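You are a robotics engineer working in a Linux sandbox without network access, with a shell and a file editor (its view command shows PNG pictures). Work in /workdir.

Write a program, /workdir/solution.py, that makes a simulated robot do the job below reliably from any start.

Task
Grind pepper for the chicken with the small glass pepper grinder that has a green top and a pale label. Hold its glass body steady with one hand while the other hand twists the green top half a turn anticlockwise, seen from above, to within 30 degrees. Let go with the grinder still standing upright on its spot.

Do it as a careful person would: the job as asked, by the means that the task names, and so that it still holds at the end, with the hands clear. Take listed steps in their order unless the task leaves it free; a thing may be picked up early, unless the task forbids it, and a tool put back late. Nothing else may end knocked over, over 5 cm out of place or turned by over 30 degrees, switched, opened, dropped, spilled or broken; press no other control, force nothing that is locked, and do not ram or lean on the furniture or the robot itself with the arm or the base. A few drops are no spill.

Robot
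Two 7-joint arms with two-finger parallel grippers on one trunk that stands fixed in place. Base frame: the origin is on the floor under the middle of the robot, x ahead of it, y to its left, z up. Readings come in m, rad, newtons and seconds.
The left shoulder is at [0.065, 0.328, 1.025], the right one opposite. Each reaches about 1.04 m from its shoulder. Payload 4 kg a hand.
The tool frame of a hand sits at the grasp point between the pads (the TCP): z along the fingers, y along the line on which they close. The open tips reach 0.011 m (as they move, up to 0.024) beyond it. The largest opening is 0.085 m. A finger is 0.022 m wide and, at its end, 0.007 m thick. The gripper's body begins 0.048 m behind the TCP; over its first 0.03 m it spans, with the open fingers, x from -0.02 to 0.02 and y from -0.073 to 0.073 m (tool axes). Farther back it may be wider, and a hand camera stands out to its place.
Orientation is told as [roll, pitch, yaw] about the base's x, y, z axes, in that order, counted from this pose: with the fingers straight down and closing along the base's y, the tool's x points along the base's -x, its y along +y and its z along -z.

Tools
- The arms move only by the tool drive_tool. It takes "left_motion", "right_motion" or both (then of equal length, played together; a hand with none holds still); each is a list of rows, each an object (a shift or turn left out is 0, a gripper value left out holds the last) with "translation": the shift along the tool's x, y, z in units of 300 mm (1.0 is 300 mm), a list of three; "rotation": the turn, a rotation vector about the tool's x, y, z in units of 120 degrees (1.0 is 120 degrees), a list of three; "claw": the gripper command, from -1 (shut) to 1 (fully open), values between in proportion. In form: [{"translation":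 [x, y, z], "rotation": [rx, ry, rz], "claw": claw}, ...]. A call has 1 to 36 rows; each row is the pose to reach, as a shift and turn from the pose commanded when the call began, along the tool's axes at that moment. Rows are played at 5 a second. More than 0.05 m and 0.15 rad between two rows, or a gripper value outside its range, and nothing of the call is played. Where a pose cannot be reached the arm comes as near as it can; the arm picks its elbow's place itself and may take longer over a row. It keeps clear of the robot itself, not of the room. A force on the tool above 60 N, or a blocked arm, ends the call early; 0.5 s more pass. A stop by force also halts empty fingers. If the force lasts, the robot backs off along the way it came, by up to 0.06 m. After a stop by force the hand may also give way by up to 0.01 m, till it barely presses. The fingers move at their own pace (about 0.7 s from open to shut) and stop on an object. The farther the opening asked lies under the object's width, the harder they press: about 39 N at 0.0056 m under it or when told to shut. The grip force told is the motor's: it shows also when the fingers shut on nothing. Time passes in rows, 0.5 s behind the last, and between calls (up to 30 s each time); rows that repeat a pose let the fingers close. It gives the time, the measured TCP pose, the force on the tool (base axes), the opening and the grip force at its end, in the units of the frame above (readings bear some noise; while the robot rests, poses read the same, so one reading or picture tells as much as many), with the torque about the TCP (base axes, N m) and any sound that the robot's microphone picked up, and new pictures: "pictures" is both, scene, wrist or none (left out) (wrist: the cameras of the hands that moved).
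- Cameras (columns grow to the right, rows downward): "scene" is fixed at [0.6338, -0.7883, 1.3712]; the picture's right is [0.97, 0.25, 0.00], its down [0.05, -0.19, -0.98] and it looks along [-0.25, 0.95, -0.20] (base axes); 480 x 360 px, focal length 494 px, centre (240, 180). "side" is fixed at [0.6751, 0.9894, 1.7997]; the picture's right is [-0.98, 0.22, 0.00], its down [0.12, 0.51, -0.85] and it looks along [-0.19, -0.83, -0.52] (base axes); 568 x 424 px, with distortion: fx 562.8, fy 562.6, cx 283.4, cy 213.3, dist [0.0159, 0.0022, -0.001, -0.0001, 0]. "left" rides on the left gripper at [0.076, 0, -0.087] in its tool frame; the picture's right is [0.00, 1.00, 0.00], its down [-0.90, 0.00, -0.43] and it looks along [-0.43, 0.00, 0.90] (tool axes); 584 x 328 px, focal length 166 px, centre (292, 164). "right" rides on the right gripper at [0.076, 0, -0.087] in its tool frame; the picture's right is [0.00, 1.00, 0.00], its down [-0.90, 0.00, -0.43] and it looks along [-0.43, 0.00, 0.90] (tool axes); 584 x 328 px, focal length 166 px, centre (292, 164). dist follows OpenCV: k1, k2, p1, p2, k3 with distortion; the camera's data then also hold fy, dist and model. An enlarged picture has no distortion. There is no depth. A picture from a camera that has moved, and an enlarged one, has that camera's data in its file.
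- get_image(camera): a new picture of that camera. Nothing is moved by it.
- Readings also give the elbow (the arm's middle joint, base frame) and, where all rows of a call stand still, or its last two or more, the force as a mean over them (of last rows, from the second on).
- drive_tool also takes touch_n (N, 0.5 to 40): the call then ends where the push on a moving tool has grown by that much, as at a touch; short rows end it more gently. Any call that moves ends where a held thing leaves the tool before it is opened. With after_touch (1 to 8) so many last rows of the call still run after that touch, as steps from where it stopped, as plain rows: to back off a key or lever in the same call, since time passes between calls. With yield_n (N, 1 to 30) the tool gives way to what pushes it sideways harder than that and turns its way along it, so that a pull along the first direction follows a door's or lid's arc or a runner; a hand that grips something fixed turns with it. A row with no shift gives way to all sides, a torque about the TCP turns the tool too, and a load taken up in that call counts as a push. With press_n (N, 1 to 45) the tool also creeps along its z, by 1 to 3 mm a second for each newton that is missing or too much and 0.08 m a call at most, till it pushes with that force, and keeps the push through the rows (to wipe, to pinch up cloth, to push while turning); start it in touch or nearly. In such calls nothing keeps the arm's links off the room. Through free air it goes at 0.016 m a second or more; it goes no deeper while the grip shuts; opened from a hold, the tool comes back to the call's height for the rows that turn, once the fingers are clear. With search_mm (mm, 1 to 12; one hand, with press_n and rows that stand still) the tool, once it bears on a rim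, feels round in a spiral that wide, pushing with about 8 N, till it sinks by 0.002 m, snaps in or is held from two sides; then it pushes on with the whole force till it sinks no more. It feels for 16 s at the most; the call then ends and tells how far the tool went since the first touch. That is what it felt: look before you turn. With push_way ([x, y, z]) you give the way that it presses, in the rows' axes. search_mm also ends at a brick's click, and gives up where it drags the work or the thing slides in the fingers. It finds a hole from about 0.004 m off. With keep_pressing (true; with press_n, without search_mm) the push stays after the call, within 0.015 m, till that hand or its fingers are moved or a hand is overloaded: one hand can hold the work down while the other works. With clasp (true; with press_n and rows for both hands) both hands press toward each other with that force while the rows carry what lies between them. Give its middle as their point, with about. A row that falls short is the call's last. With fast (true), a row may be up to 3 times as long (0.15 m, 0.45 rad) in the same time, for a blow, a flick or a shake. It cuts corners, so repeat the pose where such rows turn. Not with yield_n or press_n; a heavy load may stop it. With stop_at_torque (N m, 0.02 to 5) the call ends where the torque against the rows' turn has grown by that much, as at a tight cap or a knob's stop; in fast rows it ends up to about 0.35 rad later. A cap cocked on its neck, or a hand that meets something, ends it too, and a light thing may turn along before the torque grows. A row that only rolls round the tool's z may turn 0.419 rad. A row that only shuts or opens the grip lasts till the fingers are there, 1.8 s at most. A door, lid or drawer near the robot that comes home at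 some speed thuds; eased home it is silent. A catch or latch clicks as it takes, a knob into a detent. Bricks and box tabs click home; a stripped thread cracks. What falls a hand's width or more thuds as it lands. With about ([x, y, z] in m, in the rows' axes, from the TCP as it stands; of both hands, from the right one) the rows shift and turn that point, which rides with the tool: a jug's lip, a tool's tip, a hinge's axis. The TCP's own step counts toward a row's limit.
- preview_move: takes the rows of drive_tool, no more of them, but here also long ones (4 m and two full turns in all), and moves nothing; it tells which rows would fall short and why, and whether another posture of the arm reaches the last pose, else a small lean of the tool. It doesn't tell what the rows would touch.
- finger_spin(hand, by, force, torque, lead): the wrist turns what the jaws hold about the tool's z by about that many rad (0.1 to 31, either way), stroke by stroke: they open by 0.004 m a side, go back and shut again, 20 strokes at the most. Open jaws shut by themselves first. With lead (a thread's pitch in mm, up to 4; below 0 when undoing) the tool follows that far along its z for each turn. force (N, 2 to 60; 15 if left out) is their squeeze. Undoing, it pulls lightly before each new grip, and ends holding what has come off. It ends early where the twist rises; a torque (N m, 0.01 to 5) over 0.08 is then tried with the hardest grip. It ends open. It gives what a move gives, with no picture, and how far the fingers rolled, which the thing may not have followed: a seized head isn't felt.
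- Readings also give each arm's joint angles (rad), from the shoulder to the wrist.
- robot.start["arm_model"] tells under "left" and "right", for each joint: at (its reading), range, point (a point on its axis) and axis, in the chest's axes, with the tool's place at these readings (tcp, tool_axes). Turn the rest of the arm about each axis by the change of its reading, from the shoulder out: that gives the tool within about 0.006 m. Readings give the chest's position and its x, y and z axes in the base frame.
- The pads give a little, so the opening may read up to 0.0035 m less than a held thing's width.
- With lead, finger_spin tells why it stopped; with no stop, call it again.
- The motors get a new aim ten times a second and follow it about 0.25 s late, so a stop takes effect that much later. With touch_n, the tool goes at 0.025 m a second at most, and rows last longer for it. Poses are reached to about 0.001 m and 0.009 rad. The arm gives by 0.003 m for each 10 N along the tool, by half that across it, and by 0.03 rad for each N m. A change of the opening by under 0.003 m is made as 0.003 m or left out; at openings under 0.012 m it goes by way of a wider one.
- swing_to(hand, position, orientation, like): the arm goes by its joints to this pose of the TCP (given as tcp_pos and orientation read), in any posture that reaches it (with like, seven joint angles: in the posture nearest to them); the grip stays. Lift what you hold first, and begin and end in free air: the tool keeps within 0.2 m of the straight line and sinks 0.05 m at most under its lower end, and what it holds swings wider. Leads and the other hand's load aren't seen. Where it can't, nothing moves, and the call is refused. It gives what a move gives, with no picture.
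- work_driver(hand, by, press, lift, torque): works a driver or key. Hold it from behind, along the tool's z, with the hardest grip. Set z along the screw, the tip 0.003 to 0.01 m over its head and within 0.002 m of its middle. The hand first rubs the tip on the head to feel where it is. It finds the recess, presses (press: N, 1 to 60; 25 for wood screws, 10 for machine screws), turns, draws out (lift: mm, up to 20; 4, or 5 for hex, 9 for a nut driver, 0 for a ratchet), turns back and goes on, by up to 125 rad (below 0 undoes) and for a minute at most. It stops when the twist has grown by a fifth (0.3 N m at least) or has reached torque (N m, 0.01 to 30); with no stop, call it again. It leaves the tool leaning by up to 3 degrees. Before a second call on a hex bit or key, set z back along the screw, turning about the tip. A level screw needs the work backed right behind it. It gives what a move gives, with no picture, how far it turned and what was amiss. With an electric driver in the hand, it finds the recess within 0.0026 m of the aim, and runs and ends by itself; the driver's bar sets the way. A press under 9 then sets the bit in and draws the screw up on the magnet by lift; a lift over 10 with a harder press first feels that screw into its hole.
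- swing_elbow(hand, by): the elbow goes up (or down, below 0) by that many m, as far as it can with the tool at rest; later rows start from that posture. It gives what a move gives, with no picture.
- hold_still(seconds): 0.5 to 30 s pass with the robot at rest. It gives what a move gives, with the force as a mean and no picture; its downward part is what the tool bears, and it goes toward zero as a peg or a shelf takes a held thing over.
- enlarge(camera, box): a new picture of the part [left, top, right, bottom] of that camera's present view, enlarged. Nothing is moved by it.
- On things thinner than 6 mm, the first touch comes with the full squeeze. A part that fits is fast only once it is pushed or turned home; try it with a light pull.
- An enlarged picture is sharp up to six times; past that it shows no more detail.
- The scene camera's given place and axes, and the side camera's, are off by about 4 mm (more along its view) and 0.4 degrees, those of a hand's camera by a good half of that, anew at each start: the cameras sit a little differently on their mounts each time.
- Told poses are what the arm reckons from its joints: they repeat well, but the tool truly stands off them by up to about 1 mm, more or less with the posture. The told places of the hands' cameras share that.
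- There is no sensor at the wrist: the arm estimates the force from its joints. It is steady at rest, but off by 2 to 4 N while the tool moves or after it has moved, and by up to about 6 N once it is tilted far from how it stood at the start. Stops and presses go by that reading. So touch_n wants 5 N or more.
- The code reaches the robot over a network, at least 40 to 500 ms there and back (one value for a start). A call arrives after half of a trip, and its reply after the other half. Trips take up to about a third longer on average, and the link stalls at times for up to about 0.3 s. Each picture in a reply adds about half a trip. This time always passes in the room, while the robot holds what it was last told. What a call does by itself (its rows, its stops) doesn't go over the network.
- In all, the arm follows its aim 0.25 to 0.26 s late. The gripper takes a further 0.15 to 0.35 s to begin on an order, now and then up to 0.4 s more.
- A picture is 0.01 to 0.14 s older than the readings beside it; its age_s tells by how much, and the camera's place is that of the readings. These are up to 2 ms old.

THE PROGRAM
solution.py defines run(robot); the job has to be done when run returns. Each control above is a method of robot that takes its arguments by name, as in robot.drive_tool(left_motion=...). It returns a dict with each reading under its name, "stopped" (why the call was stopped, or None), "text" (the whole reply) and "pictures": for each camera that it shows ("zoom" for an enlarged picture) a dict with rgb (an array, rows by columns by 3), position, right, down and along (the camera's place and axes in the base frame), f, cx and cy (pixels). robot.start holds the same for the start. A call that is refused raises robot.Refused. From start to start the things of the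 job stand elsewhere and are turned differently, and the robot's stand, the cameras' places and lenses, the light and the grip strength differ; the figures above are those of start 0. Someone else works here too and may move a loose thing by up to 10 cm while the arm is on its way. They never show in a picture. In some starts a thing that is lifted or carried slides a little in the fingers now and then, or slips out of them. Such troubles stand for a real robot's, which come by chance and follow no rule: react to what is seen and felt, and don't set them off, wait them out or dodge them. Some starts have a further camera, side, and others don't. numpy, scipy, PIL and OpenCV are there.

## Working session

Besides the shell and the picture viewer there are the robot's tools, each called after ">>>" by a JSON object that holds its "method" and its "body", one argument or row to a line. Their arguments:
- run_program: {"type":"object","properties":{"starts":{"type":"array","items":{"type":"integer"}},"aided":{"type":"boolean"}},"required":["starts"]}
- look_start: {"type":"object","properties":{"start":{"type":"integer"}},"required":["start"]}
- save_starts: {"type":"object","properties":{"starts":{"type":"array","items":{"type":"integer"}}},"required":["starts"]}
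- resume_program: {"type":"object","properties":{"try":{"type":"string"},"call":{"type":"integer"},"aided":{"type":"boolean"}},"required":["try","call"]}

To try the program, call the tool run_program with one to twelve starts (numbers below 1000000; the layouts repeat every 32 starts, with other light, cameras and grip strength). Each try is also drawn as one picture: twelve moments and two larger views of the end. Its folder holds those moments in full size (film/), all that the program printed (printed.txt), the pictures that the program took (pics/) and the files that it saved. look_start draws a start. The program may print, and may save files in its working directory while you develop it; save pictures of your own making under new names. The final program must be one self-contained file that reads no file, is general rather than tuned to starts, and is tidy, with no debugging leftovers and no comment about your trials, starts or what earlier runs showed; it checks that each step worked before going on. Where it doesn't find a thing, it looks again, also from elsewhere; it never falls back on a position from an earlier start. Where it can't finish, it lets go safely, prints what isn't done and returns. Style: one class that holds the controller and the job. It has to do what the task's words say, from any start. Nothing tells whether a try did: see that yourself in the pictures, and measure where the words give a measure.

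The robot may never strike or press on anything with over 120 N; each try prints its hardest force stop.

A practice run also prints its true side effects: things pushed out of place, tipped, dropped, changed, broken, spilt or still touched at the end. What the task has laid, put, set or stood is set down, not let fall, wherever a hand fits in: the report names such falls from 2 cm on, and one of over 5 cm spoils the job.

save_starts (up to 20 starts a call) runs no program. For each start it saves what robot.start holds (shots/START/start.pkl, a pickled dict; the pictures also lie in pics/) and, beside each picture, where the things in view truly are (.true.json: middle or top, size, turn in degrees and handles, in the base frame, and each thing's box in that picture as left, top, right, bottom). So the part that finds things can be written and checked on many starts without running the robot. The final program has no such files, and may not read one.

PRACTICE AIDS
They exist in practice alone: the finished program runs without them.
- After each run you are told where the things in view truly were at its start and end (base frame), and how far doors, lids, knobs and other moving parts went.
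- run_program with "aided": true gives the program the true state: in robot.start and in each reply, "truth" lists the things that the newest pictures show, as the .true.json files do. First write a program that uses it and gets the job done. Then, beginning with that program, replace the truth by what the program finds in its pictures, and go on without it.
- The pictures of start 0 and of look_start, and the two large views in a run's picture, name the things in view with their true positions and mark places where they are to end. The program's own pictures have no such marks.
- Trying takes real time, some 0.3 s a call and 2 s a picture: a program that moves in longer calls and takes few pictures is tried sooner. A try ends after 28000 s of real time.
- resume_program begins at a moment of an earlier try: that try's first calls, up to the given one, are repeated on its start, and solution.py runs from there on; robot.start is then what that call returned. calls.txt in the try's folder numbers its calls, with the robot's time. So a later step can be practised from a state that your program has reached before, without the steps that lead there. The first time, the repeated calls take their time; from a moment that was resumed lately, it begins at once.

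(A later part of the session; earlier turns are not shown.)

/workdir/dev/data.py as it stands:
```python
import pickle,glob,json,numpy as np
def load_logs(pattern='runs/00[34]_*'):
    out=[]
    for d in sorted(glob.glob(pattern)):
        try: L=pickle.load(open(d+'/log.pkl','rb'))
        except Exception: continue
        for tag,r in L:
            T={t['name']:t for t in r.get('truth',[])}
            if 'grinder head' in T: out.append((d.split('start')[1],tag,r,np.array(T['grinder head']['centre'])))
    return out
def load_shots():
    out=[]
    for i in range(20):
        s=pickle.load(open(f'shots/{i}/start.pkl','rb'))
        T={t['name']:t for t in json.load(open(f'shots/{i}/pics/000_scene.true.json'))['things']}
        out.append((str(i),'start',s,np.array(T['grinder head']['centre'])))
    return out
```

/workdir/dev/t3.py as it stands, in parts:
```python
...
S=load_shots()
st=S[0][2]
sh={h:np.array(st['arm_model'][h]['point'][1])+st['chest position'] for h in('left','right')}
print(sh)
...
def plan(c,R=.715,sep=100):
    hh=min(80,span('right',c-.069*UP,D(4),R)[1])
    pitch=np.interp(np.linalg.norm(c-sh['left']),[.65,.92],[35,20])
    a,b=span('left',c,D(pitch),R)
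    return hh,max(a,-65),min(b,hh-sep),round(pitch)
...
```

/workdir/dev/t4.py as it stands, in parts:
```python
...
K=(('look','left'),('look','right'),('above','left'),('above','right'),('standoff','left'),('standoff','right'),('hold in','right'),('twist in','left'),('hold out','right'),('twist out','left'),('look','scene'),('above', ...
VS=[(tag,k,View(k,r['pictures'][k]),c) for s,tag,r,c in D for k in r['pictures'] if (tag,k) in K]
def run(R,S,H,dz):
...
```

```bash
cd /workdir && cp solution.py dev/proto.py && cat > solution.py <<'E'
"""Grind pepper: the right hand holds the grinder's glass body while the left hand twists its green top.

Both hands come from the side, so the grinder never leaves its spot. The half turn is made in
several strokes, since the twisting hand has only a narrow fan of directions to work in.
"""
import math
from types import SimpleNamespace

import cv2
import numpy as np
from scipy.spatial.transform import Rotation

HOLDER, TWISTER = "right", "left"
UP = np.array([0.0, 0.0, 1.0])
FINGERS_DOWN = np.diag([-1.0, 1.0, -1.0])

# The grinder, in m. Its place is always told by the middle of the top's upper face.
BODY_WIDTH = 0.061
TOP_WIDTH = 0.052
TOP_HEIGHT = 0.038
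RIM = [(0.0252, 0.0), (0.0260, 0.004)]  # circles of the top's outline: radius, depth under its face
SKIRT = [(0.0240, TOP_HEIGHT)]
HOLD_DEPTH = 0.083
TWIST_DEPTH = 0.010

# The robot, in m and degrees. A heading is the fingers' direction seen from above.
FULL_OPENING = 0.085
TWIST_OPENING = 0.074
WRIST_TO_TCP = 0.312
WRIST_REACH = 0.715
HOLD_PITCH = 4
HOLD_HEADING_LIMIT = 80
TWIST_HEADING_LIMIT = -65
HANDS_APART = 100
LOOKOUT = {HOLDER: np.array([0.48, -0.33, 1.25]), TWISTER: np.array([0.48, 0.22, 1.25])}
ELBOW_UP = {HOLDER: [-0.62, -0.18, 0.0, 1.96, -1.08, 1.10, 1.54],
            TWISTER: [-0.21, -0.25, 0.0, 2.01, -1.03, 0.84, 1.34]}
GAZES = [(30, -35, 30), (5, -55, 35), (55, -15, 35), (40, -50, 50)]  # holder's heading, twister's, pitch

HALF_TURN = 180
ATTEMPTS = 5


def side_axes(heading, pitch):
    """Tool axes with the fingers along a heading, pitched down, closing level and with the camera on top."""
    heading, pitch = math.radians(heading), math.radians(pitch)
    level = np.array([math.cos(heading), math.sin(heading), 0.0])
    z = level * math.cos(pitch) - UP * math.sin(pitch)
    x = level * math.sin(pitch) + UP * math.cos(pitch)
    return np.column_stack([x, np.cross(z, x), z])


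def greenness(rgb):
    """0 to 1 for each pixel, after taking out the colour cast that the grey things in view show."""
    log = np.log(rgb + 10)
    chroma = log[..., 1:2] - log[..., 0::2]
    brightest = rgb.max(axis=2)
    lit = chroma[(rgb.min(axis=2) > 20) & (brightest < 245)]
    cast = np.zeros(2)
    for band in (0.3, 0.2, 0.12):
        grey = lit[np.abs(lit - cast).max(axis=1) < band]
        if len(grey) > 100:
            cast = np.median(grey, axis=0)
    over_red, over_blue = np.moveaxis(chroma - cast, 2, 0)
    green = np.minimum(over_red + 0.1 * over_blue, over_blue)
    return (np.clip((green - 0.03) / 0.14, 0, 1) * (brightest < 230)).astype(np.float32)


def view_of(picture):
    """A picture, free of distortion, with its pinhole camera and its green parts."""
    focal = float(picture["f"])
    middle = np.array([picture["cx"], picture["cy"]], float) - 0.5
    rgb = np.asarray(picture["rgb"], np.float32)
    if picture.get("dist") is not None:
        lens, pinhole = (np.array([[focal, 0, middle[0]], [0, focal_y, middle[1]], [0, 0, 1]])
                         for focal_y in (picture["fy"], focal))
        rgb = cv2.undistort(rgb, lens, np.asarray(picture["dist"], float), None, pinhole)
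    rgb = cv2.GaussianBlur(rgb, (0, 0), 0.8)
    return SimpleNamespace(rgb=rgb, green=greenness(rgb), focal=focal, middle=middle,
                           eye=np.asarray(picture["position"], float),
                           axes=np.array([picture["right"], picture["down"], picture["along"]], float))


def project(view, points):
    """The pixels at which points show, and the pixels per metre there."""
    local = (points - view.eye) @ view.axes.T
    scale = view.focal / np.maximum(local[..., 2], 1e-3)
    return view.middle + local[..., :2] * scale[..., None], scale


def likeness(view, places):
    """For each place, from 0 to 1: how much it shows as a green patch of the top's size."""
    pixel, scale = project(view, places - UP * TOP_HEIGHT / 2)
    radius = scale * TOP_WIDTH / 2
    sums = cv2.integral(view.green)

    def square(size):
        low, high = (np.clip(np.rint(pixel + 0.5 + side * size * radius[:, None]), 0, view.green.shape[::-1])
                     .astype(int).T for side in (-1, 1))
        green = sums[high[1], high[0]] - sums[low[1], high[0]] - sums[high[1], low[0]] + sums[low[1], low[0]]
        return green, (high - low).prod(axis=0)

    (inner, _), (near, near_area), (wide, wide_area) = square(0.85), square(1.25), square(1.9)
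    around = (wide - near) / np.maximum(wide_area - near_area, 1)
    return np.clip(inner / (1.7 * radius) ** 2 - 2 * around, 0, 1)


def search_top(views):
    """The place over the worktop where several views agree on such a patch, or None."""
    places = np.mgrid[0.35:1.05:0.01, -0.45:0.45:0.01, 0.97:1.2:0.01].reshape(3, -1).T
    scores = np.array([likeness(view, places) for view in views])
    agreement = scores.sum(axis=0) - 0.5 * scores.max(axis=0)
    return places[agreement.argmax()] if agreement.max() > 0.65 else None


def outline(view, top):
    """Evenly spread points on the outline of a top at this place, and its outward normals in the picture."""
    sight = view.eye - top
    from_above = sight[2] > np.linalg.norm(sight[:2])
    angle = np.linspace(0, 2 * math.pi, 48, endpoint=False)
    ring = np.column_stack([np.cos(angle), np.sin(angle), np.zeros_like(angle)])
    corners = np.vstack([top + radius * ring - depth * UP for radius, depth in (RIM if from_above else RIM + SKIRT)])
    pixel, _ = project(view, corners)
    hull = cv2.convexHull(pixel.astype(np.float32), returnPoints=False)[:, 0]
    hull = np.append(hull, hull[0])
    length = np.append(0, np.cumsum(np.linalg.norm(np.diff(pixel[hull], axis=0), axis=1)))
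    along = np.linspace(0, length[-1], 72, endpoint=False)
    points = np.column_stack([np.interp(along, length, axis) for axis in corners[hull].T])
    pixel, _ = project(view, points)
    tangent = np.roll(pixel, -1, axis=0) - np.roll(pixel, 1, axis=0)
    normal = tangent[:, ::-1] * [1, -1] / np.linalg.norm(tangent, axis=1, keepdims=True)
    return points, normal * np.sign(np.sum(normal * (pixel - pixel.mean(axis=0))))


def edge_misses(view, top, span):
    """For each outline point: the pixels to the green's edge, how clear that is, and pixels per metre of shift."""
    points, normal = outline(view, top)
    pixel, scale = project(view, points)
    steps = np.arange(-span, span + 0.1, 0.25)

    def fall(image, gap):
        inside, outside = (cv2.remap(image, (pixel[:, None] + at[:, None] * normal[:, None]).astype(np.float32),
                                     None, cv2.INTER_LINEAR, borderMode=cv2.BORDER_REPLICATE)
                           for at in (steps - gap, steps + gap))
        return inside - outside

    green_fall = np.clip(fall(view.green, 1.5), 0, None)
    if span > 2.5:
        strength = green_fall * (1 - 0.3 * (steps / span) ** 2)
    else:
        strength = green_fall * np.linalg.norm(fall(view.rgb, 0.75), axis=2)
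    ray = (pixel - view.middle) / view.focal
    slope = normal @ view.axes[:2] - np.sum(normal * ray, axis=1, keepdims=True) * view.axes[2]
    return steps[strength.argmax(axis=1)], np.minimum(2 * green_fall.max(axis=1), 1), slope * scale[:, None]


def fit_top(view, guess):
    """The place near the guess where the top's outline fits this view, or None if it does not show there."""
    top = np.array(guess, float)
    pixel, scale = project(view, top)
    if np.any(pixel < 0) or np.any(pixel > view.green.shape[::-1]) or scale > view.focal / 0.05:
        return None
    for share in (0.5, 0.5, 0.5, 0.25, 0.25, 0, 0, 0):
        span = max(share * scale * TOP_WIDTH / 2, 2.5)
        miss, clearness, slope = edge_misses(view, top, span)
        shift = np.zeros(3)
        for tolerance in (0.8, 0.5, 0.3, 0.3):
            weight = clearness / (1 + ((miss - slope @ shift) / (tolerance * span)) ** 2) ** 2
            shift = np.linalg.solve(slope.T @ (slope * weight[:, None]) + np.eye(3) / 0.01 ** 2,
                                    slope.T @ (weight * miss))
        top += shift
    support = np.mean(clearness * (np.abs(miss - slope @ shift) < 1.5))
    return top if support > 0.5 else None


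def sightings(views, guess):
    """A (place, inverse covariance) for each view that shows the top: sure across the sight, vague along it."""
    found = []
    for view in views:
        top = fit_top(view, guess)
        if top is not None:
            distance = np.linalg.norm(top - view.eye)
            along = np.outer(top - view.eye, top - view.eye) / distance ** 2
            found.append((top, (np.eye(3) - along) / (0.0012 + 0.007 * distance ** 2) ** 2
                          + along / (0.003 + 0.08 * distance ** 2) ** 2))
    return found


def fuse(evidence):
    """The place that agrees best with all of these (place, inverse covariance)."""
    return np.linalg.solve(sum(weight for _, weight in evidence), sum(weight @ place for place, weight in evidence))


class PepperGrinding:
    """Drives the two arms through the job. A step that fails for good raises RuntimeError."""

    def __init__(self, robot):
        self.robot = robot
        self.readings = dict(robot.start)
        self.aim = {hand: self.pose(hand) for hand in (HOLDER, TWISTER)}
        self.around = set()  # the hands whose fingers are around the grinder
        self.shut = set()
        self.top = None
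        self.plan = None
        self.turned = 0.0

    # Controller

    def pose(self, hand):
        turn = Rotation.from_euler("xyz", self.readings[f"{hand}_orientation"])
        return np.array(self.readings[f"{hand}_tcp_pos"]), turn.as_matrix() @ FINGERS_DOWN

    def heading(self, hand):
        across = self.pose(hand)[1][:, 1]
        return math.degrees(math.atan2(across[0], -across[1]))

    def opening(self, hand):
        return self.readings[f"{hand}_grip_width"]

    def command(self, control, **arguments):
        reply = control(**arguments)
        self.readings.update(reply)
        self.LOG(control, arguments, reply)  #DEV
        if reply["stopped"]:
            self.aim = {hand: self.pose(hand) for hand in self.aim}
            raise RuntimeError(f"a move was stopped ({reply['stopped']})")
        return reply

    def arrive(self, hand, goal):
        """Check that a hand is at its goal. A shut hand may be bent off its aim; a free one stands right at it."""
        position, axes = self.pose(hand)
        off = np.linalg.norm(position - goal[0])
        self.aim[hand] = goal if hand in self.shut and off < 0.01 else (position, axes)
        if off > 0.01 or Rotation.from_matrix(axes.T @ goal[1]).magnitude() > 0.08:
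            raise RuntimeError(f"the {hand} hand did not reach its goal")

    def swing(self, hand, goal):
        orientation = Rotation.from_matrix(goal[1] @ FINGERS_DOWN).as_euler("xyz")
        self.command(self.robot.swing_to, hand=hand, position=goal[0].tolist(), orientation=orientation.tolist(),
                     like=ELBOW_UP[hand])
        self.arrive(hand, goal)

    def move(self, goals, step=0.04, turn=0.12, look=False):
        """Move hands straight to their (position, axes). With look, return the views from there."""
        ways = {}
        for hand, (position, axes) in goals.items():
            start, start_axes = self.aim[hand]
            ways[hand] = start_axes.T @ (position - start), Rotation.from_matrix(start_axes.T @ axes).as_rotvec()
        count = 1 + int(max(max(np.linalg.norm(shift) / step, np.linalg.norm(spin) / turn)
                            for shift, spin in ways.values()))
        shares = [min(row / count, 1) for row in range(1, count + 2)]
        motions = {f"{hand}_motion": [{"translation": (share * shift / 0.3).tolist(),
                                       "rotation": (share * np.degrees(spin) / 120).tolist()} for share in shares]
                   for hand, (shift, spin) in ways.items()}
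        reply = self.command(self.robot.drive_tool, pictures="both" if look else "none", **motions)
        for hand, goal in goals.items():
            self.arrive(hand, goal)
        return [view_of(picture) for picture in reply["pictures"].values()] if look else None

    def set_fingers(self, hand, opening):
        rows = [{"claw": 2 * opening / FULL_OPENING - 1}] * 3
        self.command(self.robot.drive_tool, pictures="none", **{f"{hand}_motion": rows})

    def holds(self, hand):
        width = BODY_WIDTH if hand == HOLDER else TOP_WIDTH
        return abs(self.opening(hand) - width) < 0.005 and self.readings[f"{hand}_gripper_force"] > 8

    def grasp(self, hand):
        """Shut a hand, and tell whether it holds its part of the grinder."""
        self.shut.add(hand)
        self.set_fingers(hand, 0)
        if not self.holds(hand):
            self.set_fingers(hand, 0)
        return self.holds(hand)

    def release(self, hand):
        opening = FULL_OPENING if hand == HOLDER else TWIST_OPENING
        for _ in range(3):
            self.set_fingers(hand, opening)
            if abs(self.opening(hand) - opening) < 0.004:
                self.shut.discard(hand)
                return
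        raise RuntimeError(f"the {hand} hand did not open")

    def shifted(self, hand, back=0.0, up=0.0):
        position, axes = self.aim[hand]
        return position - back * axes[:, 2] + up * UP, axes

    def shoulder(self, hand):
        return np.add(self.robot.start["arm_model"][hand]["point"][1], self.robot.start["chest position"])

    def headings_in_reach(self, hand, position, pitch):
        return [heading for heading in range(-120, 121) if WRIST_REACH > np.linalg.norm(
            position - WRIST_TO_TCP * side_axes(heading, pitch)[:, 2] - self.shoulder(hand))]

    # Job

    def run(self):
        try:
            self.raise_hands()
            self.take_body()
            self.twist_top()
            self.let_go()
            self.check_standing()
            print(f"Done: the top was turned by {self.turned:.0f} degrees and the grinder stands on its spot.")
        except (RuntimeError, self.robot.Refused) as trouble:
            print(f"Not done: {trouble}. The top was turned by {self.turned:.0f} of {HALF_TURN} degrees.")
            try:
                self.let_go()
            except (RuntimeError, self.robot.Refused) as more_trouble:
                print(f"The hands are not clear: {more_trouble}.")

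    def lookouts(self, gaze):
        holder_heading, twister_heading, pitch = gaze
        return {HOLDER: (LOOKOUT[HOLDER], side_axes(holder_heading, pitch)),
                TWISTER: (LOOKOUT[TWISTER], side_axes(twister_heading, pitch))}

    def rise(self):
        self.move({hand: self.shifted(hand, up=LOOKOUT[hand][2] - self.aim[hand][0][2]) for hand in self.aim})

    def raise_hands(self):
        """Lift the hands well over the worktop, and bring the arms into the posture for side grips."""
        self.rise()
        for hand, goal in self.lookouts(GAZES[0]).items():
            self.swing(hand, goal)
        self.release(TWISTER)

    def find_top(self):
        """Look for the green top from high up, in one direction after the other."""
        for gaze in GAZES:
            views = self.move(self.lookouts(gaze), look=True)
            guess = search_top(views)
            evidence = [] if guess is None else sightings(views, guess)
            if len(evidence) >= 2:
                self.top = fuse(evidence)
                return
        raise RuntimeError("the grinder was not found")

    def follow_top(self, views):
        """Refine the top's place from nearer views, and tell whether it is still there."""
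        evidence = sightings(views, self.top)
        if not evidence:
            return False
        earlier, self.top = self.top, fuse(evidence + [(self.top, np.eye(3) / 0.03 ** 2)])
        self.NOTE('follow', len(evidence), self.top, 1000 * (self.top - earlier))  #DEV
        return np.linalg.norm(self.top - earlier) < 0.012

    def make_plan(self):
        """Choose the holder's heading, and the twister's pitch and the fan of headings for its strokes."""
        # Near the robot a steeper hand keeps the elbow up and out; far from it a flatter one reaches better.
        pitch = np.interp(np.linalg.norm(self.top - self.shoulder(TWISTER)), [0.65, 0.92], [35, 20])
        holds = self.headings_in_reach(HOLDER, self.top - HOLD_DEPTH * UP, HOLD_PITCH)
        hold = min(HOLD_HEADING_LIMIT, max(holds, default=-180))
        fan = [heading for heading in self.headings_in_reach(TWISTER, self.top - TWIST_DEPTH * UP, pitch)
               if TWIST_HEADING_LIMIT <= heading <= hold - HANDS_APART]
        if len(fan) < 10:
            raise RuntimeError("the grinder stands beyond the reach of the two hands")
        self.plan = SimpleNamespace(hold=hold, pitch=pitch, first=fan[0], last=fan[-1])

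    def at_body(self, back=0.0, up=0.0):
        axes = side_axes(self.plan.hold, HOLD_PITCH)
        return self.top + (up - HOLD_DEPTH) * UP - (back + 0.004) * axes[:, 2], axes

    def at_top(self, heading, back=0.0, up=0.0):
        axes = side_axes(heading, self.plan.pitch)
        return self.top + (up - TWIST_DEPTH) * UP - back * axes[:, 2], axes

    def approach(self):
        """Bring the holder's fingers around the body in stages, as long as the grinder stays where it was seen."""
        watching = (self.plan.first + self.plan.last) / 2
        for holder_back, holder_up, twister_back, twister_up in ((0.13, 0.13, 0.15, 0.04), (0.09, 0, 0.12, 0)):
            views = self.move({HOLDER: self.at_body(holder_back, holder_up),
                               TWISTER: self.at_top(watching, twister_back, twister_up)}, look=True)
            if not self.follow_top(views):
                return False
        self.around.add(HOLDER)
        return self.follow_top(self.move({HOLDER: self.at_body(), TWISTER: self.aim[TWISTER]}, step=0.02, look=True))

    def take_body(self):
        for _ in range(ATTEMPTS):
            self.find_top()
            self.make_plan()
            if self.approach() and self.grasp(HOLDER):
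                return
            self.let_go()
            self.rise()
        raise RuntimeError("the grinder's body could not be gripped")

    def centre_top(self):
        """Measure the held grinder's axis: it lies midway between the holder's pads, and both hands see the top."""
        for heading in (self.plan.last, self.plan.first):
            views = self.move({HOLDER: self.aim[HOLDER], TWISTER: self.at_top(heading, back=0.09)}, look=True)
            evidence = sightings(views, self.top)
            if evidence:
                position, axes = self.pose(HOLDER)
                between_pads = position + HOLD_DEPTH * UP, np.outer(axes[:, 1], axes[:, 1]) / 0.001 ** 2
                self.top = fuse(evidence + [between_pads, (self.top, np.eye(3) / 0.003 ** 2)])
                self.NOTE('centre', len(evidence), self.top)  #DEV
                return
        raise RuntimeError("the top of the held grinder was not seen")

    def take_top(self):
        for _ in range(ATTEMPTS):
            self.centre_top()
            self.move({TWISTER: self.at_top(self.plan.first, back=0.09)})
            self.around.add(TWISTER)
            self.move({TWISTER: self.at_top(self.plan.first)}, step=0.02)
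            if self.grasp(TWISTER):
                return
            self.withdraw(TWISTER)
        raise RuntimeError("the grinder's top could not be gripped")

    def twist_top(self):
        """Turn the top anticlockwise stroke by stroke, counting what the shut hand really turns."""
        self.take_top()
        for _ in range(30):
            remaining = HALF_TURN - self.turned
            fan = self.plan.last - self.plan.first
            stroke = min(fan, remaining / max(1, math.ceil((remaining - 5) / fan)))
            before = self.heading(TWISTER)
            self.move({TWISTER: self.at_top(self.plan.first + stroke)}, turn=0.08)
            self.turned += self.heading(TWISTER) - before
            if not (self.holds(HOLDER) and self.holds(TWISTER)):
                raise RuntimeError("a hand lost its grip on the grinder")
            if self.turned > HALF_TURN - 8:
                return
            self.release(TWISTER)
            self.move({TWISTER: self.at_top(self.plan.first)})
            if not self.grasp(TWISTER):
                self.withdraw(TWISTER)
                self.take_top()
        raise RuntimeError("the strokes did not add up to half a turn")

    def withdraw(self, hand):
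        if hand in self.shut:
            self.release(hand)
        if hand in self.around:
            self.move({hand: self.shifted(hand, back=0.12)}, step=0.03)
            self.around.discard(hand)

    def let_go(self):
        """Take the hands off the grinder, the holder last."""
        self.withdraw(TWISTER)
        self.withdraw(HOLDER)

    def check_standing(self):
        views = self.move({hand: self.shifted(hand, back=0.02, up=0.08) for hand in self.aim}, look=True)
        if not self.follow_top(views):
            raise RuntimeError("the grinder was not seen standing on its spot at the end")

    def LOG(self, control, arguments, reply):  #DEV
        import pickle  #DEV
        self.__dict__.setdefault('log', []).append((control.__name__, {k: v for k, v in arguments.items()}, reply, dict(self.aim)))  #DEV
    def NOTE(self, *a):  #DEV
        self.__dict__.setdefault('log', []).append(('note', a, None, None))  #DEV


def run(robot):
    job = PepperGrinding(robot)  #DEV
    try: job.run()  #DEV
    finally:  #DEV
        import pickle; pickle.dump(job.log, open('log.pkl', 'wb'))  #DEV
    return  #DEV
    PepperGrinding(robot).run()
E
cat > dev/t5.py <<'E'
from data import *
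import solution as S
from solution import *
D=load_logs()
K=(('look','left'),('look','right'),('above','left'),('above','right'),('standoff','left'),('standoff','right'),('hold in','right'),('twist in','left'),('hold out','right'),('twist out','left'),('look','scene'),('above','scene'))
VS=[(tag,k,view_of(r['pictures'][k]),c) for s,tag,r,c in D for k in r['pictures'] if (tag,k) in K]
def run(rim,skirt,dz):
    S.RIM=rim; S.SKIRT=skirt
    res={}; rng=np.random.default_rng(0)
    for tag,k,V,c in VS:
        c=c+UP*dz
        e=fit_top(V,c+rng.normal(0,.003,3))
        if e is None: e=c*np.nan
        z=c-V.eye; d=np.linalg.norm(z); z/=d; x=V.axes[0]-z*(V.axes[0]@z); x/=np.linalg.norm(x); y=np.cross(z,x)
        res.setdefault((tag,k),[]).append(np.r_[np.array([x,y,z])@(e-c)*1000,d])
    print(rim,skirt,dz)
    for k,v in res.items():
        v=np.array(v); print('  %-22s'%(k,),'med',np.nanmedian(v,0).round(2),'sd',np.nanstd(v,0)[:3].round(1),'none',np.isnan(v[:,0]).sum())
np.set_printoptions(suppress=True)
run([(0.0252, 0.0), (0.0260, 0.004)],[(.024,.038)],.0135)
run([(0.0255, 0.0), (0.0260, 0.003),(.0258,.007)],[(.024,.039)],.014)
for s,tag,r,c in D:
    if tag=='look':
        V=[view_of(p) for p in r['pictures'].values()]
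        g=search_top(V); ev=sightings(V,g); print(s,len(ev),((g-c)*1000).round(),((fuse(ev)-c)*1000).round(1))
print([ (k,'dist' in p) for s in load_shots() for k,p in s[2]['pictures'].items() if 'dist' in p and k!='side'])
E
python dev/t5.py
```

```text
[(0.0252, 0.0), (0.026, 0.004)] [(0.024, 0.038)] 0.0135
  ('look', 'scene')      med [ 2.26 -0.81 14.68  0.81] sd [ 3.3  4.3 32.6] none 0
  ('look', 'right')      med [-0.37  1.13 -2.15  0.43] sd [ 1.7  2.4 13. ] none 0
  ('look', 'left')       med [0.9  0.07 1.8  0.52] sd [ 2.4  2.6 10.4] none 0
  ('above', 'scene')     med [ 1.83  0.48 19.35  0.81] sd [ 3.7  4.5 21.1] none 4
  ('above', 'right')     med [0.21 0.39 4.62 0.25] sd [1.5 1.6 3.9] none 0
  ('above', 'left')      med [ 0.83 -0.71 -5.69  0.26] sd [1.8 1.7 3.2] none 0
  ('standoff', 'right')  med [-0.28 -1.05  0.79  0.17] sd [1.4 2.1 4.1] none 0
  ('standoff', 'left')   med [ 1.18 -0.71 -6.02  0.2 ] sd [1.7 1.6 3.3] none 0
  ('hold in', 'right')   med [ 0.19 -0.56 -1.3   0.09] sd [1.3 1.8 2.3] none 0
  ('twist in', 'left')   med [ 1.11 -0.87 -5.37  0.1 ] sd [1.7 1.5 3.1] none 0
  ('hold out', 'right')  med [-0.1  -0.45  0.91  0.2 ] sd [1.3 1.9 4.1] none 0
  ('twist out', 'left')  med [ 0.98 -0.77 -4.83  0.21] sd [2.  1.6 3.1] none 0
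[(0.0255, 0.0), (0.026, 0.003), (0.0258, 0.007)] [(0.024, 0.039)] 0.014
  ('look', 'scene')      med [ 2.38 -0.93 25.85  0.81] sd [ 3.2  4.3 29.9] none 0
  ('look', 'right')      med [-0.35  1.47  3.17  0.43] sd [ 1.8  2.3 12.3] none 0
  ('look', 'left')       med [0.92 0.44 8.76 0.52] sd [2.4 2.5 9.9] none 0
  ('above', 'scene')     med [ 1.81  0.7  28.57  0.81] sd [ 3.7  4.6 15.7] none 4
  ('above', 'right')     med [0.26 0.81 6.94 0.25] sd [1.6 1.6 4. ] none 0
  ('above', 'left')      med [ 1.01 -0.33 -1.92  0.26] sd [1.8 1.7 3.2] none 0
  ('standoff', 'right')  med [-0.53 -0.7   2.84  0.17] sd [1.3 1.9 4.1] none 0
  ('standoff', 'left')   med [ 1.42 -0.37 -4.    0.2 ] sd [1.7 1.6 3.3] none 0
  ('hold in', 'right')   med [ 0.1  -0.16  0.    0.09] sd [1.4 1.8 2.1] none 0
  ('twist in', 'left')   med [ 1.19 -0.67 -3.65  0.1 ] sd [1.7 1.5 3.2] none 0
  ('hold out', 'right')  med [ 0.09 -0.22  3.69  0.2 ] sd [1.3 2.  3.6] none 0
  ('twist out', 'left')  med [ 1.   -0.38 -1.94  0.21] sd [2.  1.7 3.3] none 0
0 3 [-8.  3. 19.] [-0.7  1.4 12.8]
1 3 [ -5. -12.  19.] [-0.5 -2.2 16.5]
11 3 [-3.  1. 19.] [-1.3  0.4 14.1]
12 3 [-1. -3. 19.] [-0.8 -0.6 11.7]
13 3 [ 1. -1.  9.] [ 0.3 -0.7 13.6]
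17 3 [-9. -3. 19.] [-4.3 -1.7 14.1]
18 3 [-3. -4.  9.] [-1.5  0.7 12.1]
19 3 [-3. -2. 19.] [ 0.6  3.9 14. ]
3 3 [1. 1. 9.] [ 0.4 -0.9 12.1]
5 3 [-6. -1. 19.] [-3.2 -0.4 14.4]
6 3 [2. 0. 9.] [-3.3 -2.5 15.1]
7 3 [ 0. -6. 19.] [-2.1 -3.4 17.8]
8 3 [-8.  1. 19.] [-2.   2.9 16.6]
[]
```

```bash
cd /workdir && python - <<'E'
s=open('solution.py').read()
s=s.replace("RIM = [(0.0252, 0.0), (0.0260, 0.004)]  # circles of the top's outline: radius, depth under its face","RIM = [(0.0255, 0.0), (0.026, 0.003), (0.0258, 0.007)]  # circles of its outline: radius, depth under the face")
s=s.replace("TOP_HEIGHT = 0.038","TOP_HEIGHT = 0.039").replace("(0.0240, TOP","(0.024, TOP")
open('solution.py','w').write(s)
E
cat > dev/ana.py <<'E'
import pickle,sys,glob,numpy as np
from scipy.spatial.transform import Rotation as Rot
np.set_printoptions(suppress=True,linewidth=200,precision=1)
def detail(d):
    L=pickle.load(open(d+'/log.pkl','rb')); T={}
    for i,(c,a,r,aim) in enumerate(L):
        if c=='note':
            print('   NOTE',a[0],a[1],np.round(a[2],4).tolist(),*a[3:], 'err',(np.array(a[2])-T['grinder head']['centre']-[0,0,.014])*1000 if 'grinder head' in T else ''); continue
        T.update({t['name']:t for t in r.get('truth',[])})
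        hs=[h for h in('left','right') if h+'_motion' in a or a.get('hand')==h]
        k='grip' if c=='drive_tool' and 'claw' in a[hs[0]+'_motion'][0] else c[:5]
        print(i,k,'+'.join(h[0] for h in hs),'t%.0f'%r['clock'],r['stopped'] or '',end=' ')
        for h in('left','right'):
            print('|',np.array(r[h+'_tcp_pos']).round(4).tolist(),'F',np.array(r[h+'_wrist_force']),'w%.4f/%.0f'%(r[h+'_grip_width'],r[h+'_gripper_force']),end=' ')
        print('el',np.round(r['left_elbow'],2).tolist(),T.get('grinder head',{}).get('now'))
def brief(d):
    try: L=pickle.load(open(d+'/log.pkl','rb'))
    except Exception as e: print(d,e); return
    R=[(c,a,r) for c,a,r,_ in L if c!='note']
    sh=[r for c,a,r in R if r['left_gripper_force']>8]
    op=[r for c,a,r in R if r['left_gripper_force']<=8 and r['right_gripper_force']>8]
    F=max([np.linalg.norm(np.array(r['left_wrist_force'])) for r in sh],default=0)
    el=np.array([r['left_elbow'] for c,a,r in R[3:]]); er=np.array([r['right_elbow'] for c,a,r in R[3:]])
    hold=np.array([r['right_tcp_pos'] for r in sh+op]) if sh else np.zeros((1,3))
    notes=[(a[0][0],a[1])+((round(float(np.linalg.norm(a[3]))),) if len(a)>3 else ()) for c,a,r,_ in L if c=='note']
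    print(d.split('/')[-1],'calls',len(R),'t%.0f'%R[-1][2]['clock'],'F%.1f'%F,'openF%.1f'%max([r['left_gripper_force'] for r in op],default=0),'elL y%.2f z%.2f'%(el[:,1].min(),el[:,2].min()),'elR y%.2f z%.2f'%(er[:,1].max(),er[:,2].min()),'holdmove',np.ptp(hold,axis=0)*1000,''.join('%s%s'%(n[0],n[1])+(':%d'%n[2] if len(n)>2 else '')+' ' for n in notes),[r['stopped'] for c,a,r in R if r['stopped']] or '')
if sys.argv[1]=='-d': detail(sys.argv[2])
else:
    for p in sys.argv[1:]:
        for d in sorted(glob.glob(p)): brief(d)
E
```

```text
(no output)
```

>>> {"method": "run_program", "body": {
  "starts": [0,6],
  "aided": true
}}

```text
start 0: the program ran to its end; ended at 81 s after 31 calls; force stops 0; side effects: none; picture: runs/005_start0/film.png
truly, at the start (base frame, m): pepper grinder middle [0.608, -0.053, 0.985], turned 173.0 degrees; grinder head middle [0.608, -0.053, 1.061], turned to -0.0 degrees (shut 0.0, open 360.0); chicken breast middle [0.546, 0.286, 0.935]; chicken breast middle [0.542, 0.417, 0.929]; baking sheet middle [0.619, 0.276, 0.932], turned -72.0 degrees; chicken breast middle [0.655, 0.355, 0.935]; chicken breast middle [0.606, 0.143, 0.938]; brown dish middle [0.614, 0.564, 0.928], turned -90.0 degrees; chicken breast middle [0.701, 0.201, 0.936]; hot water knob middle [0.779, 0.452, 1.173], turned to 0.0 degrees (shut 0.0, open 90.0); carton cap middle [0.662, 0.669, 1.088], turned -90.0 degrees
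truly, at the end (base frame, m): pepper grinder middle [0.608, -0.053, 0.985], turned 176.0 degrees; grinder head middle [0.608, -0.053, 1.061], turned to 176.7 degrees (shut 0.0, open 360.0); cutting board middle [0.706, -0.07, 0.919], turned -90.0 degrees; chicken breast middle [0.606, 0.143, 0.938]; oil dish middle [0.95, -0.12, 0.929], turned -90.0 degrees; chicken breast middle [0.701, 0.201, 0.936]; chicken breast middle [0.546, 0.286, 0.935]; mixing drawer middle [0.765, -0.022, 0.743], slid to 0.0 (shut 0.0, open 0.42); baking sheet middle [0.619, 0.277, 0.932], turned -73.0 degrees
truly, parts that move: grinder head turns from 0 (shut) to 360 (open) degrees: -0 at the start, -0.1 to 176.7 on the way, 176.7 at the end; hot water knob turns from 0 (shut) to 90 (open) degrees: 0 at the start, 0 to 0 on the way, 0 at the end; mixing drawer slides from 0 (shut) to 420 (open) mm: 0 at the start, 0 to 0 on the way, 0 at the end
Done: the top was turned by 179 degrees and the grinder stands on its spot.

start 6: the program ran to its end; ended at 84 s after 35 calls; force stops 0; side effects: none; picture: runs/005_start6/film.png
truly, at the start (base frame, m): pepper grinder middle [0.868, -0.11, 0.985], turned -17.0 degrees; grinder head middle [0.868, -0.11, 1.061], turned to -0.0 degrees (shut 0.0, open 360.0); chicken breast middle [0.596, 0.286, 0.935]; chicken breast middle [0.592, 0.417, 0.929]; baking sheet middle [0.669, 0.276, 0.932], turned -72.0 degrees; chicken breast middle [0.705, 0.355, 0.935]; chicken breast middle [0.656, 0.143, 0.938]; brown dish middle [0.664, 0.564, 0.928], turned -90.0 degrees; chicken breast middle [0.751, 0.201, 0.936]
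truly, at the end (base frame, m): pepper grinder middle [0.868, -0.111, 0.985], turned -17.0 degrees; grinder head middle [0.868, -0.111, 1.061], turned to 178.3 degrees (shut 0.0, open 360.0); cutting board middle [0.756, -0.07, 0.919], turned -90.0 degrees; oil dish middle [1.0, -0.12, 0.929], turned -90.0 degrees; basting brush middle [1.05, -0.205, 0.92], turned 6.0 degrees; chicken breast middle [0.656, 0.143, 0.938]; paper towel roll middle [1.007, 0.148, 1.088], turned -60.0 degrees; chicken breast middle [0.751, 0.201, 0.936]; cooling rack middle [1.005, -0.54, 0.923], turned -90.0 degrees; paper towel holder middle [1.007, 0.148, 1.089], turned -72.0 degrees; mixing drawer middle [0.815, -0.022, 0.743], slid to 0.0 (shut 0.0, open 0.42); salt shaker middle [1.22, -0.28, 0.958], turned -90.0 degrees; sugar bowl lid middle [0.936, 0.27, 0.981], turned 10.0 degrees; baking sheet middle [0.669, 0.277, 0.932], turned -73.0 degrees; dial middle [1.22, -0.38, 0.962], turned to 0.0 degrees (shut 0.0, open 355.0); kitchen timer middle [1.22, -0.38, 0.931], turned -80.0 degrees
truly, parts that move: grinder head turns from 0 (shut) to 360 (open) degrees: -0 at the start, -0.4 to 178.3 on the way, 178.3 at the end; hot water knob turns from 0 (shut) to 90 (open) degrees: 0 at the start, 0 to 0 on the way, 0 at the end; mixing drawer slides from 0 (shut) to 420 (open) mm: 0 at the start, 0 to 0 on the way, 0 at the end; dial turns from 0 (shut) to 355 (open) degrees: 0 at the start, 0 to 0 on the way, 0 at the end
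Done: the top was turned by 180 degrees and the grinder stands on its spot.
```

```bash
cd /workdir && python dev/ana.py 'runs/005_*'; python dev/ana.py -d runs/005_start0
```

```text
005_start0 calls 31 t81 F7.3 openF0.1 elL y0.13 z1.35 elR y-0.29 z1.28 holdmove [0.6 0.8 0.4] f2:2 f3:2 f3:1 c3 f3:3  
005_start6 calls 35 t84 F8.1 openF0.1 elL y0.17 z1.17 elR y-0.29 z1.11 holdmove [1.5 1.9 0.5] f3:5 f3:1 f3:1 c3 f3:1  
0 call l+r t2  | [0.3734, 0.335, 1.2503] F [ 1.  -0.3  0.3] w0.0853/0 | [0.3735, -0.335, 1.2496] F [-0.2 -0.1  0.2] w0.0853/0 el [0.13, 0.48, 1.41] -0.0
1 call r t9  | [0.3734, 0.335, 1.2501] F [0.2 0.3 0.2] w0.0853/0 | [0.4796, -0.3301, 1.25] F [ 0.4 -0.7 -0.5] w0.0853/0 el [0.13, 0.48, 1.41] -0.0
2 call l t15  | [0.4807, 0.2196, 1.2499] F [ 2.6 -0.5  2.1] w0.0853/0 | [0.4798, -0.33, 1.2499] F [-0.2 -2.1  0.8] w0.0853/0 el [-0.05, 0.32, 1.43] -0.0
3 call l t17  | [0.4804, 0.2199, 1.25] F [ 2.4 -0.8  1.9] w0.0744/0 | [0.4798, -0.33, 1.2499] F [-0.2 -2.1  0.8] w0.0853/0 el [-0.05, 0.32, 1.43] -0.0
4 call l+r t18  | [0.4789, 0.2205, 1.2501] F [ 1.4 -0.3  1.5] w0.0744/0 | [0.4807, -0.3299, 1.25] F [-1.1 -2.3  0.3] w0.0853/0 el [-0.05, 0.31, 1.43] -0.0
5 call l+r t21  | [0.5152, 0.0318, 1.1887] F [1.8 0.  3.9] w0.0744/0 | [0.5837, -0.1834, 1.1302] F [ 0.5 -2.8  3.6] w0.0853/0 el [0.05, 0.34, 1.45] -0.0
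   NOTE follow 2 [0.6082, -0.0526, 1.0736] [ 1.1 -1.1 -0.3] err [ 0.2  0.4 -1.4]
7 call l+r t23  | [0.5355, 0.0148, 1.1309] F [ 0.6 -0.5  2.9] w0.0744/0 | [0.5928, -0.1446, 0.9975] F [ 0.2 -3.   3. ] w0.0853/0 el [0.11, 0.34, 1.44] -0.0
   NOTE follow 3 [0.6075, -0.0516, 1.0756] [-0.7  0.9  2. ] err [-0.5  1.4  0.6]
9 call l+r t26  | [0.5355, 0.015, 1.1311] F [ 0.2 -0.5  2.9] w0.0744/0 | [0.6069, -0.0554, 0.9928] F [ 2.  -4.4  2.5] w0.0853/0 el [0.11, 0.34, 1.44] -0.0
   NOTE follow 3 [0.6078, -0.0527, 1.0757] [ 0.3 -1.1  0. ] err [-0.2  0.3  0.7]
11 call r t28  | [0.5355, 0.0149, 1.1311] F [ 0.3 -0.5  2.9] w0.0744/0 | [0.6069, -0.0558, 0.993] F [ 1.9 -4.4  2.5] w0.0605/39 el [0.11, 0.34, 1.44] -0.0
12 call l+r t31  | [0.5379, -0.0271, 1.1166] F [-0.1 -1.3  0.7] w0.0744/0 | [0.6069, -0.0558, 0.993] F [ 2.2 -4.3  2.6] w0.0605/39 el [0.05, 0.2, 1.43] -0.0
   NOTE centre 3 [0.6074, -0.0524, 1.0756] err [-0.6  0.6  0.6]
14 call l t35  | [0.576, 0.0147, 1.1161] F [-2.  -0.1  1.1] w0.0744/0 | [0.607, -0.0558, 0.993] F [ 2.1 -4.   2.4] w0.0605/39 el [0.25, 0.45, 1.38] -0.0
15 call l t37  | [0.6076, -0.0521, 1.0655] F [0.1 0.7 3.4] w0.0744/0 | [0.607, -0.0558, 0.993] F [ 1.8 -4.4  3.2] w0.0605/39 el [0.31, 0.4, 1.35] -0.0
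16 call l t39  | [0.6078, -0.0516, 1.065] F [1.1 0.2 2.3] w0.0512/39 | [0.607, -0.0559, 0.993] F [ 1.7 -3.7  3. ] w0.0605/38 el [0.31, 0.41, 1.35] -0.1
17 call l t42  | [0.6068, -0.0519, 1.0667] F [-0.4  0.1  4.7] w0.0512/38 | [0.6065, -0.0557, 0.993] F [ 0.  -4.2  1.6] w0.0605/39 el [0.11, 0.13, 1.39] 44.3
18 call l t43  | [0.6075, -0.0526, 1.0647] F [ 0.7 -0.8  1.7] w0.0741/0 | [0.607, -0.0557, 0.9932] F [-0.1 -3.8  1.2] w0.0605/38 el [0.11, 0.13, 1.39] 44.3
19 call l t46  | [0.6073, -0.0523, 1.0656] F [-1.3  1.3  0.3] w0.0741/0 | [0.6069, -0.0559, 0.9932] F [ 0.  -4.   1.2] w0.0605/38 el [0.31, 0.4, 1.36] 44.3
20 call l t48  | [0.6077, -0.0519, 1.0655] F [-0.7  1.8  1.1] w0.0515/39 | [0.6069, -0.056, 0.9933] F [-0.8 -5.   0.9] w0.0605/38 el [0.31, 0.4, 1.36] 44.3
21 call l t51  | [0.607, -0.0519, 1.0672] F [ 1.3 -0.7  6.2] w0.0515/38 | [0.6065, -0.0555, 0.9933] F [-1.5 -2.3  1. ] w0.0605/39 el [0.11, 0.13, 1.39] 88.4
22 call l t53  | [0.6072, -0.0529, 1.0651] F [ 0.8 -1.5  2.4] w0.0741/0 | [0.6071, -0.0558, 0.9934] F [-1.1 -2.5  1.6] w0.0605/38 el [0.11, 0.13, 1.39] 88.5
23 call l t56  | [0.6077, -0.0524, 1.0656] F [ 0.9  1.2 -0.6] w0.0741/0 | [0.6069, -0.0559, 0.9934] F [-1.4 -3.   1.9] w0.0605/39 el [0.31, 0.4, 1.36] 88.5
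24 call l t58  | [0.608, -0.0523, 1.0658] F [1.3 1.8 0.5] w0.0512/39 | [0.6069, -0.0559, 0.9933] F [-1.6 -3.2  1.6] w0.0605/38 el [0.31, 0.4, 1.36] 88.5
25 call l t61  | [0.6073, -0.0514, 1.0671] F [ 2.4 -1.   6.7] w0.0512/38 | [0.6065, -0.0553, 0.9932] F [-2.  -1.7  1.2] w0.0605/38 el [0.11, 0.13, 1.39] 132.7
26 call l t63  | [0.6074, -0.0524, 1.0653] F [ 1.8 -1.4  3.9] w0.0741/0 | [0.607, -0.0558, 0.9932] F [-1.  -1.8  1.9] w0.0605/38 el [0.11, 0.13, 1.39] 132.7
27 call l t65  | [0.6072, -0.0522, 1.066] F [-0.3  1.7  1.2] w0.0741/0 | [0.6069, -0.0559, 0.9933] F [-1.  -2.4  1.7] w0.0605/38 el [0.31, 0.41, 1.35] 132.7
28 call l t67  | [0.6074, -0.0518, 1.0659] F [1.9 1.8 4.2] w0.0515/38 | [0.6066, -0.0561, 0.9932] F [-2.6 -2.9  1.6] w0.0605/39 el [0.31, 0.41, 1.35] 132.7
29 call l t70  | [0.6071, -0.0521, 1.0674] F [1.6 0.  7.1] w0.0515/38 | [0.6065, -0.0559, 0.993] F [-1.4 -3.7  0.9] w0.0605/39 el [0.11, 0.13, 1.39] 176.4
30 call l t73  | [0.6071, -0.0518, 1.0675] F [ 1.2 -0.9  2.5] w0.0741/0 | [0.6069, -0.0557, 0.9931] F [-0.3 -2.3  1.1] w0.0605/38 el [0.11, 0.13, 1.39] 176.7
31 call l t75  | [0.5136, -0.0183, 1.1325] F [ 2.2 -1.2  0.7] w0.0741/0 | [0.6069, -0.0558, 0.9931] F [-0.1 -2.5  1.7] w0.0605/38 el [-0.0, 0.17, 1.41] 176.7
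32 call r t77  | [0.5138, -0.0182, 1.1326] F [ 2.3 -1.3  0.7] w0.0741/0 | [0.6069, -0.0558, 0.9932] F [ 0.2 -2.6  1.2] w0.0853/0 el [-0.0, 0.17, 1.41] 176.7
33 call r t78  | [0.5137, -0.0183, 1.1326] F [ 2.1 -1.5  0.5] w0.0741/0 | [0.5861, -0.1737, 1.001] F [ 0.7 -2.9  1.8] w0.0853/0 el [-0.0, 0.17, 1.41] 176.7
34 call l+r t81  | [0.4982, -0.0132, 1.2234] F [ 0.1 -1.8  1.4] w0.0741/0 | [0.583, -0.1937, 1.0813] F [ 0.7 -1.9  3. ] w0.0853/0 el [-0.04, 0.18, 1.41] 176.7
   NOTE follow 3 [0.6078, -0.0511, 1.0735] [ 0.3  1.3 -2.1] err [-0.2  1.9 -1.5]
```

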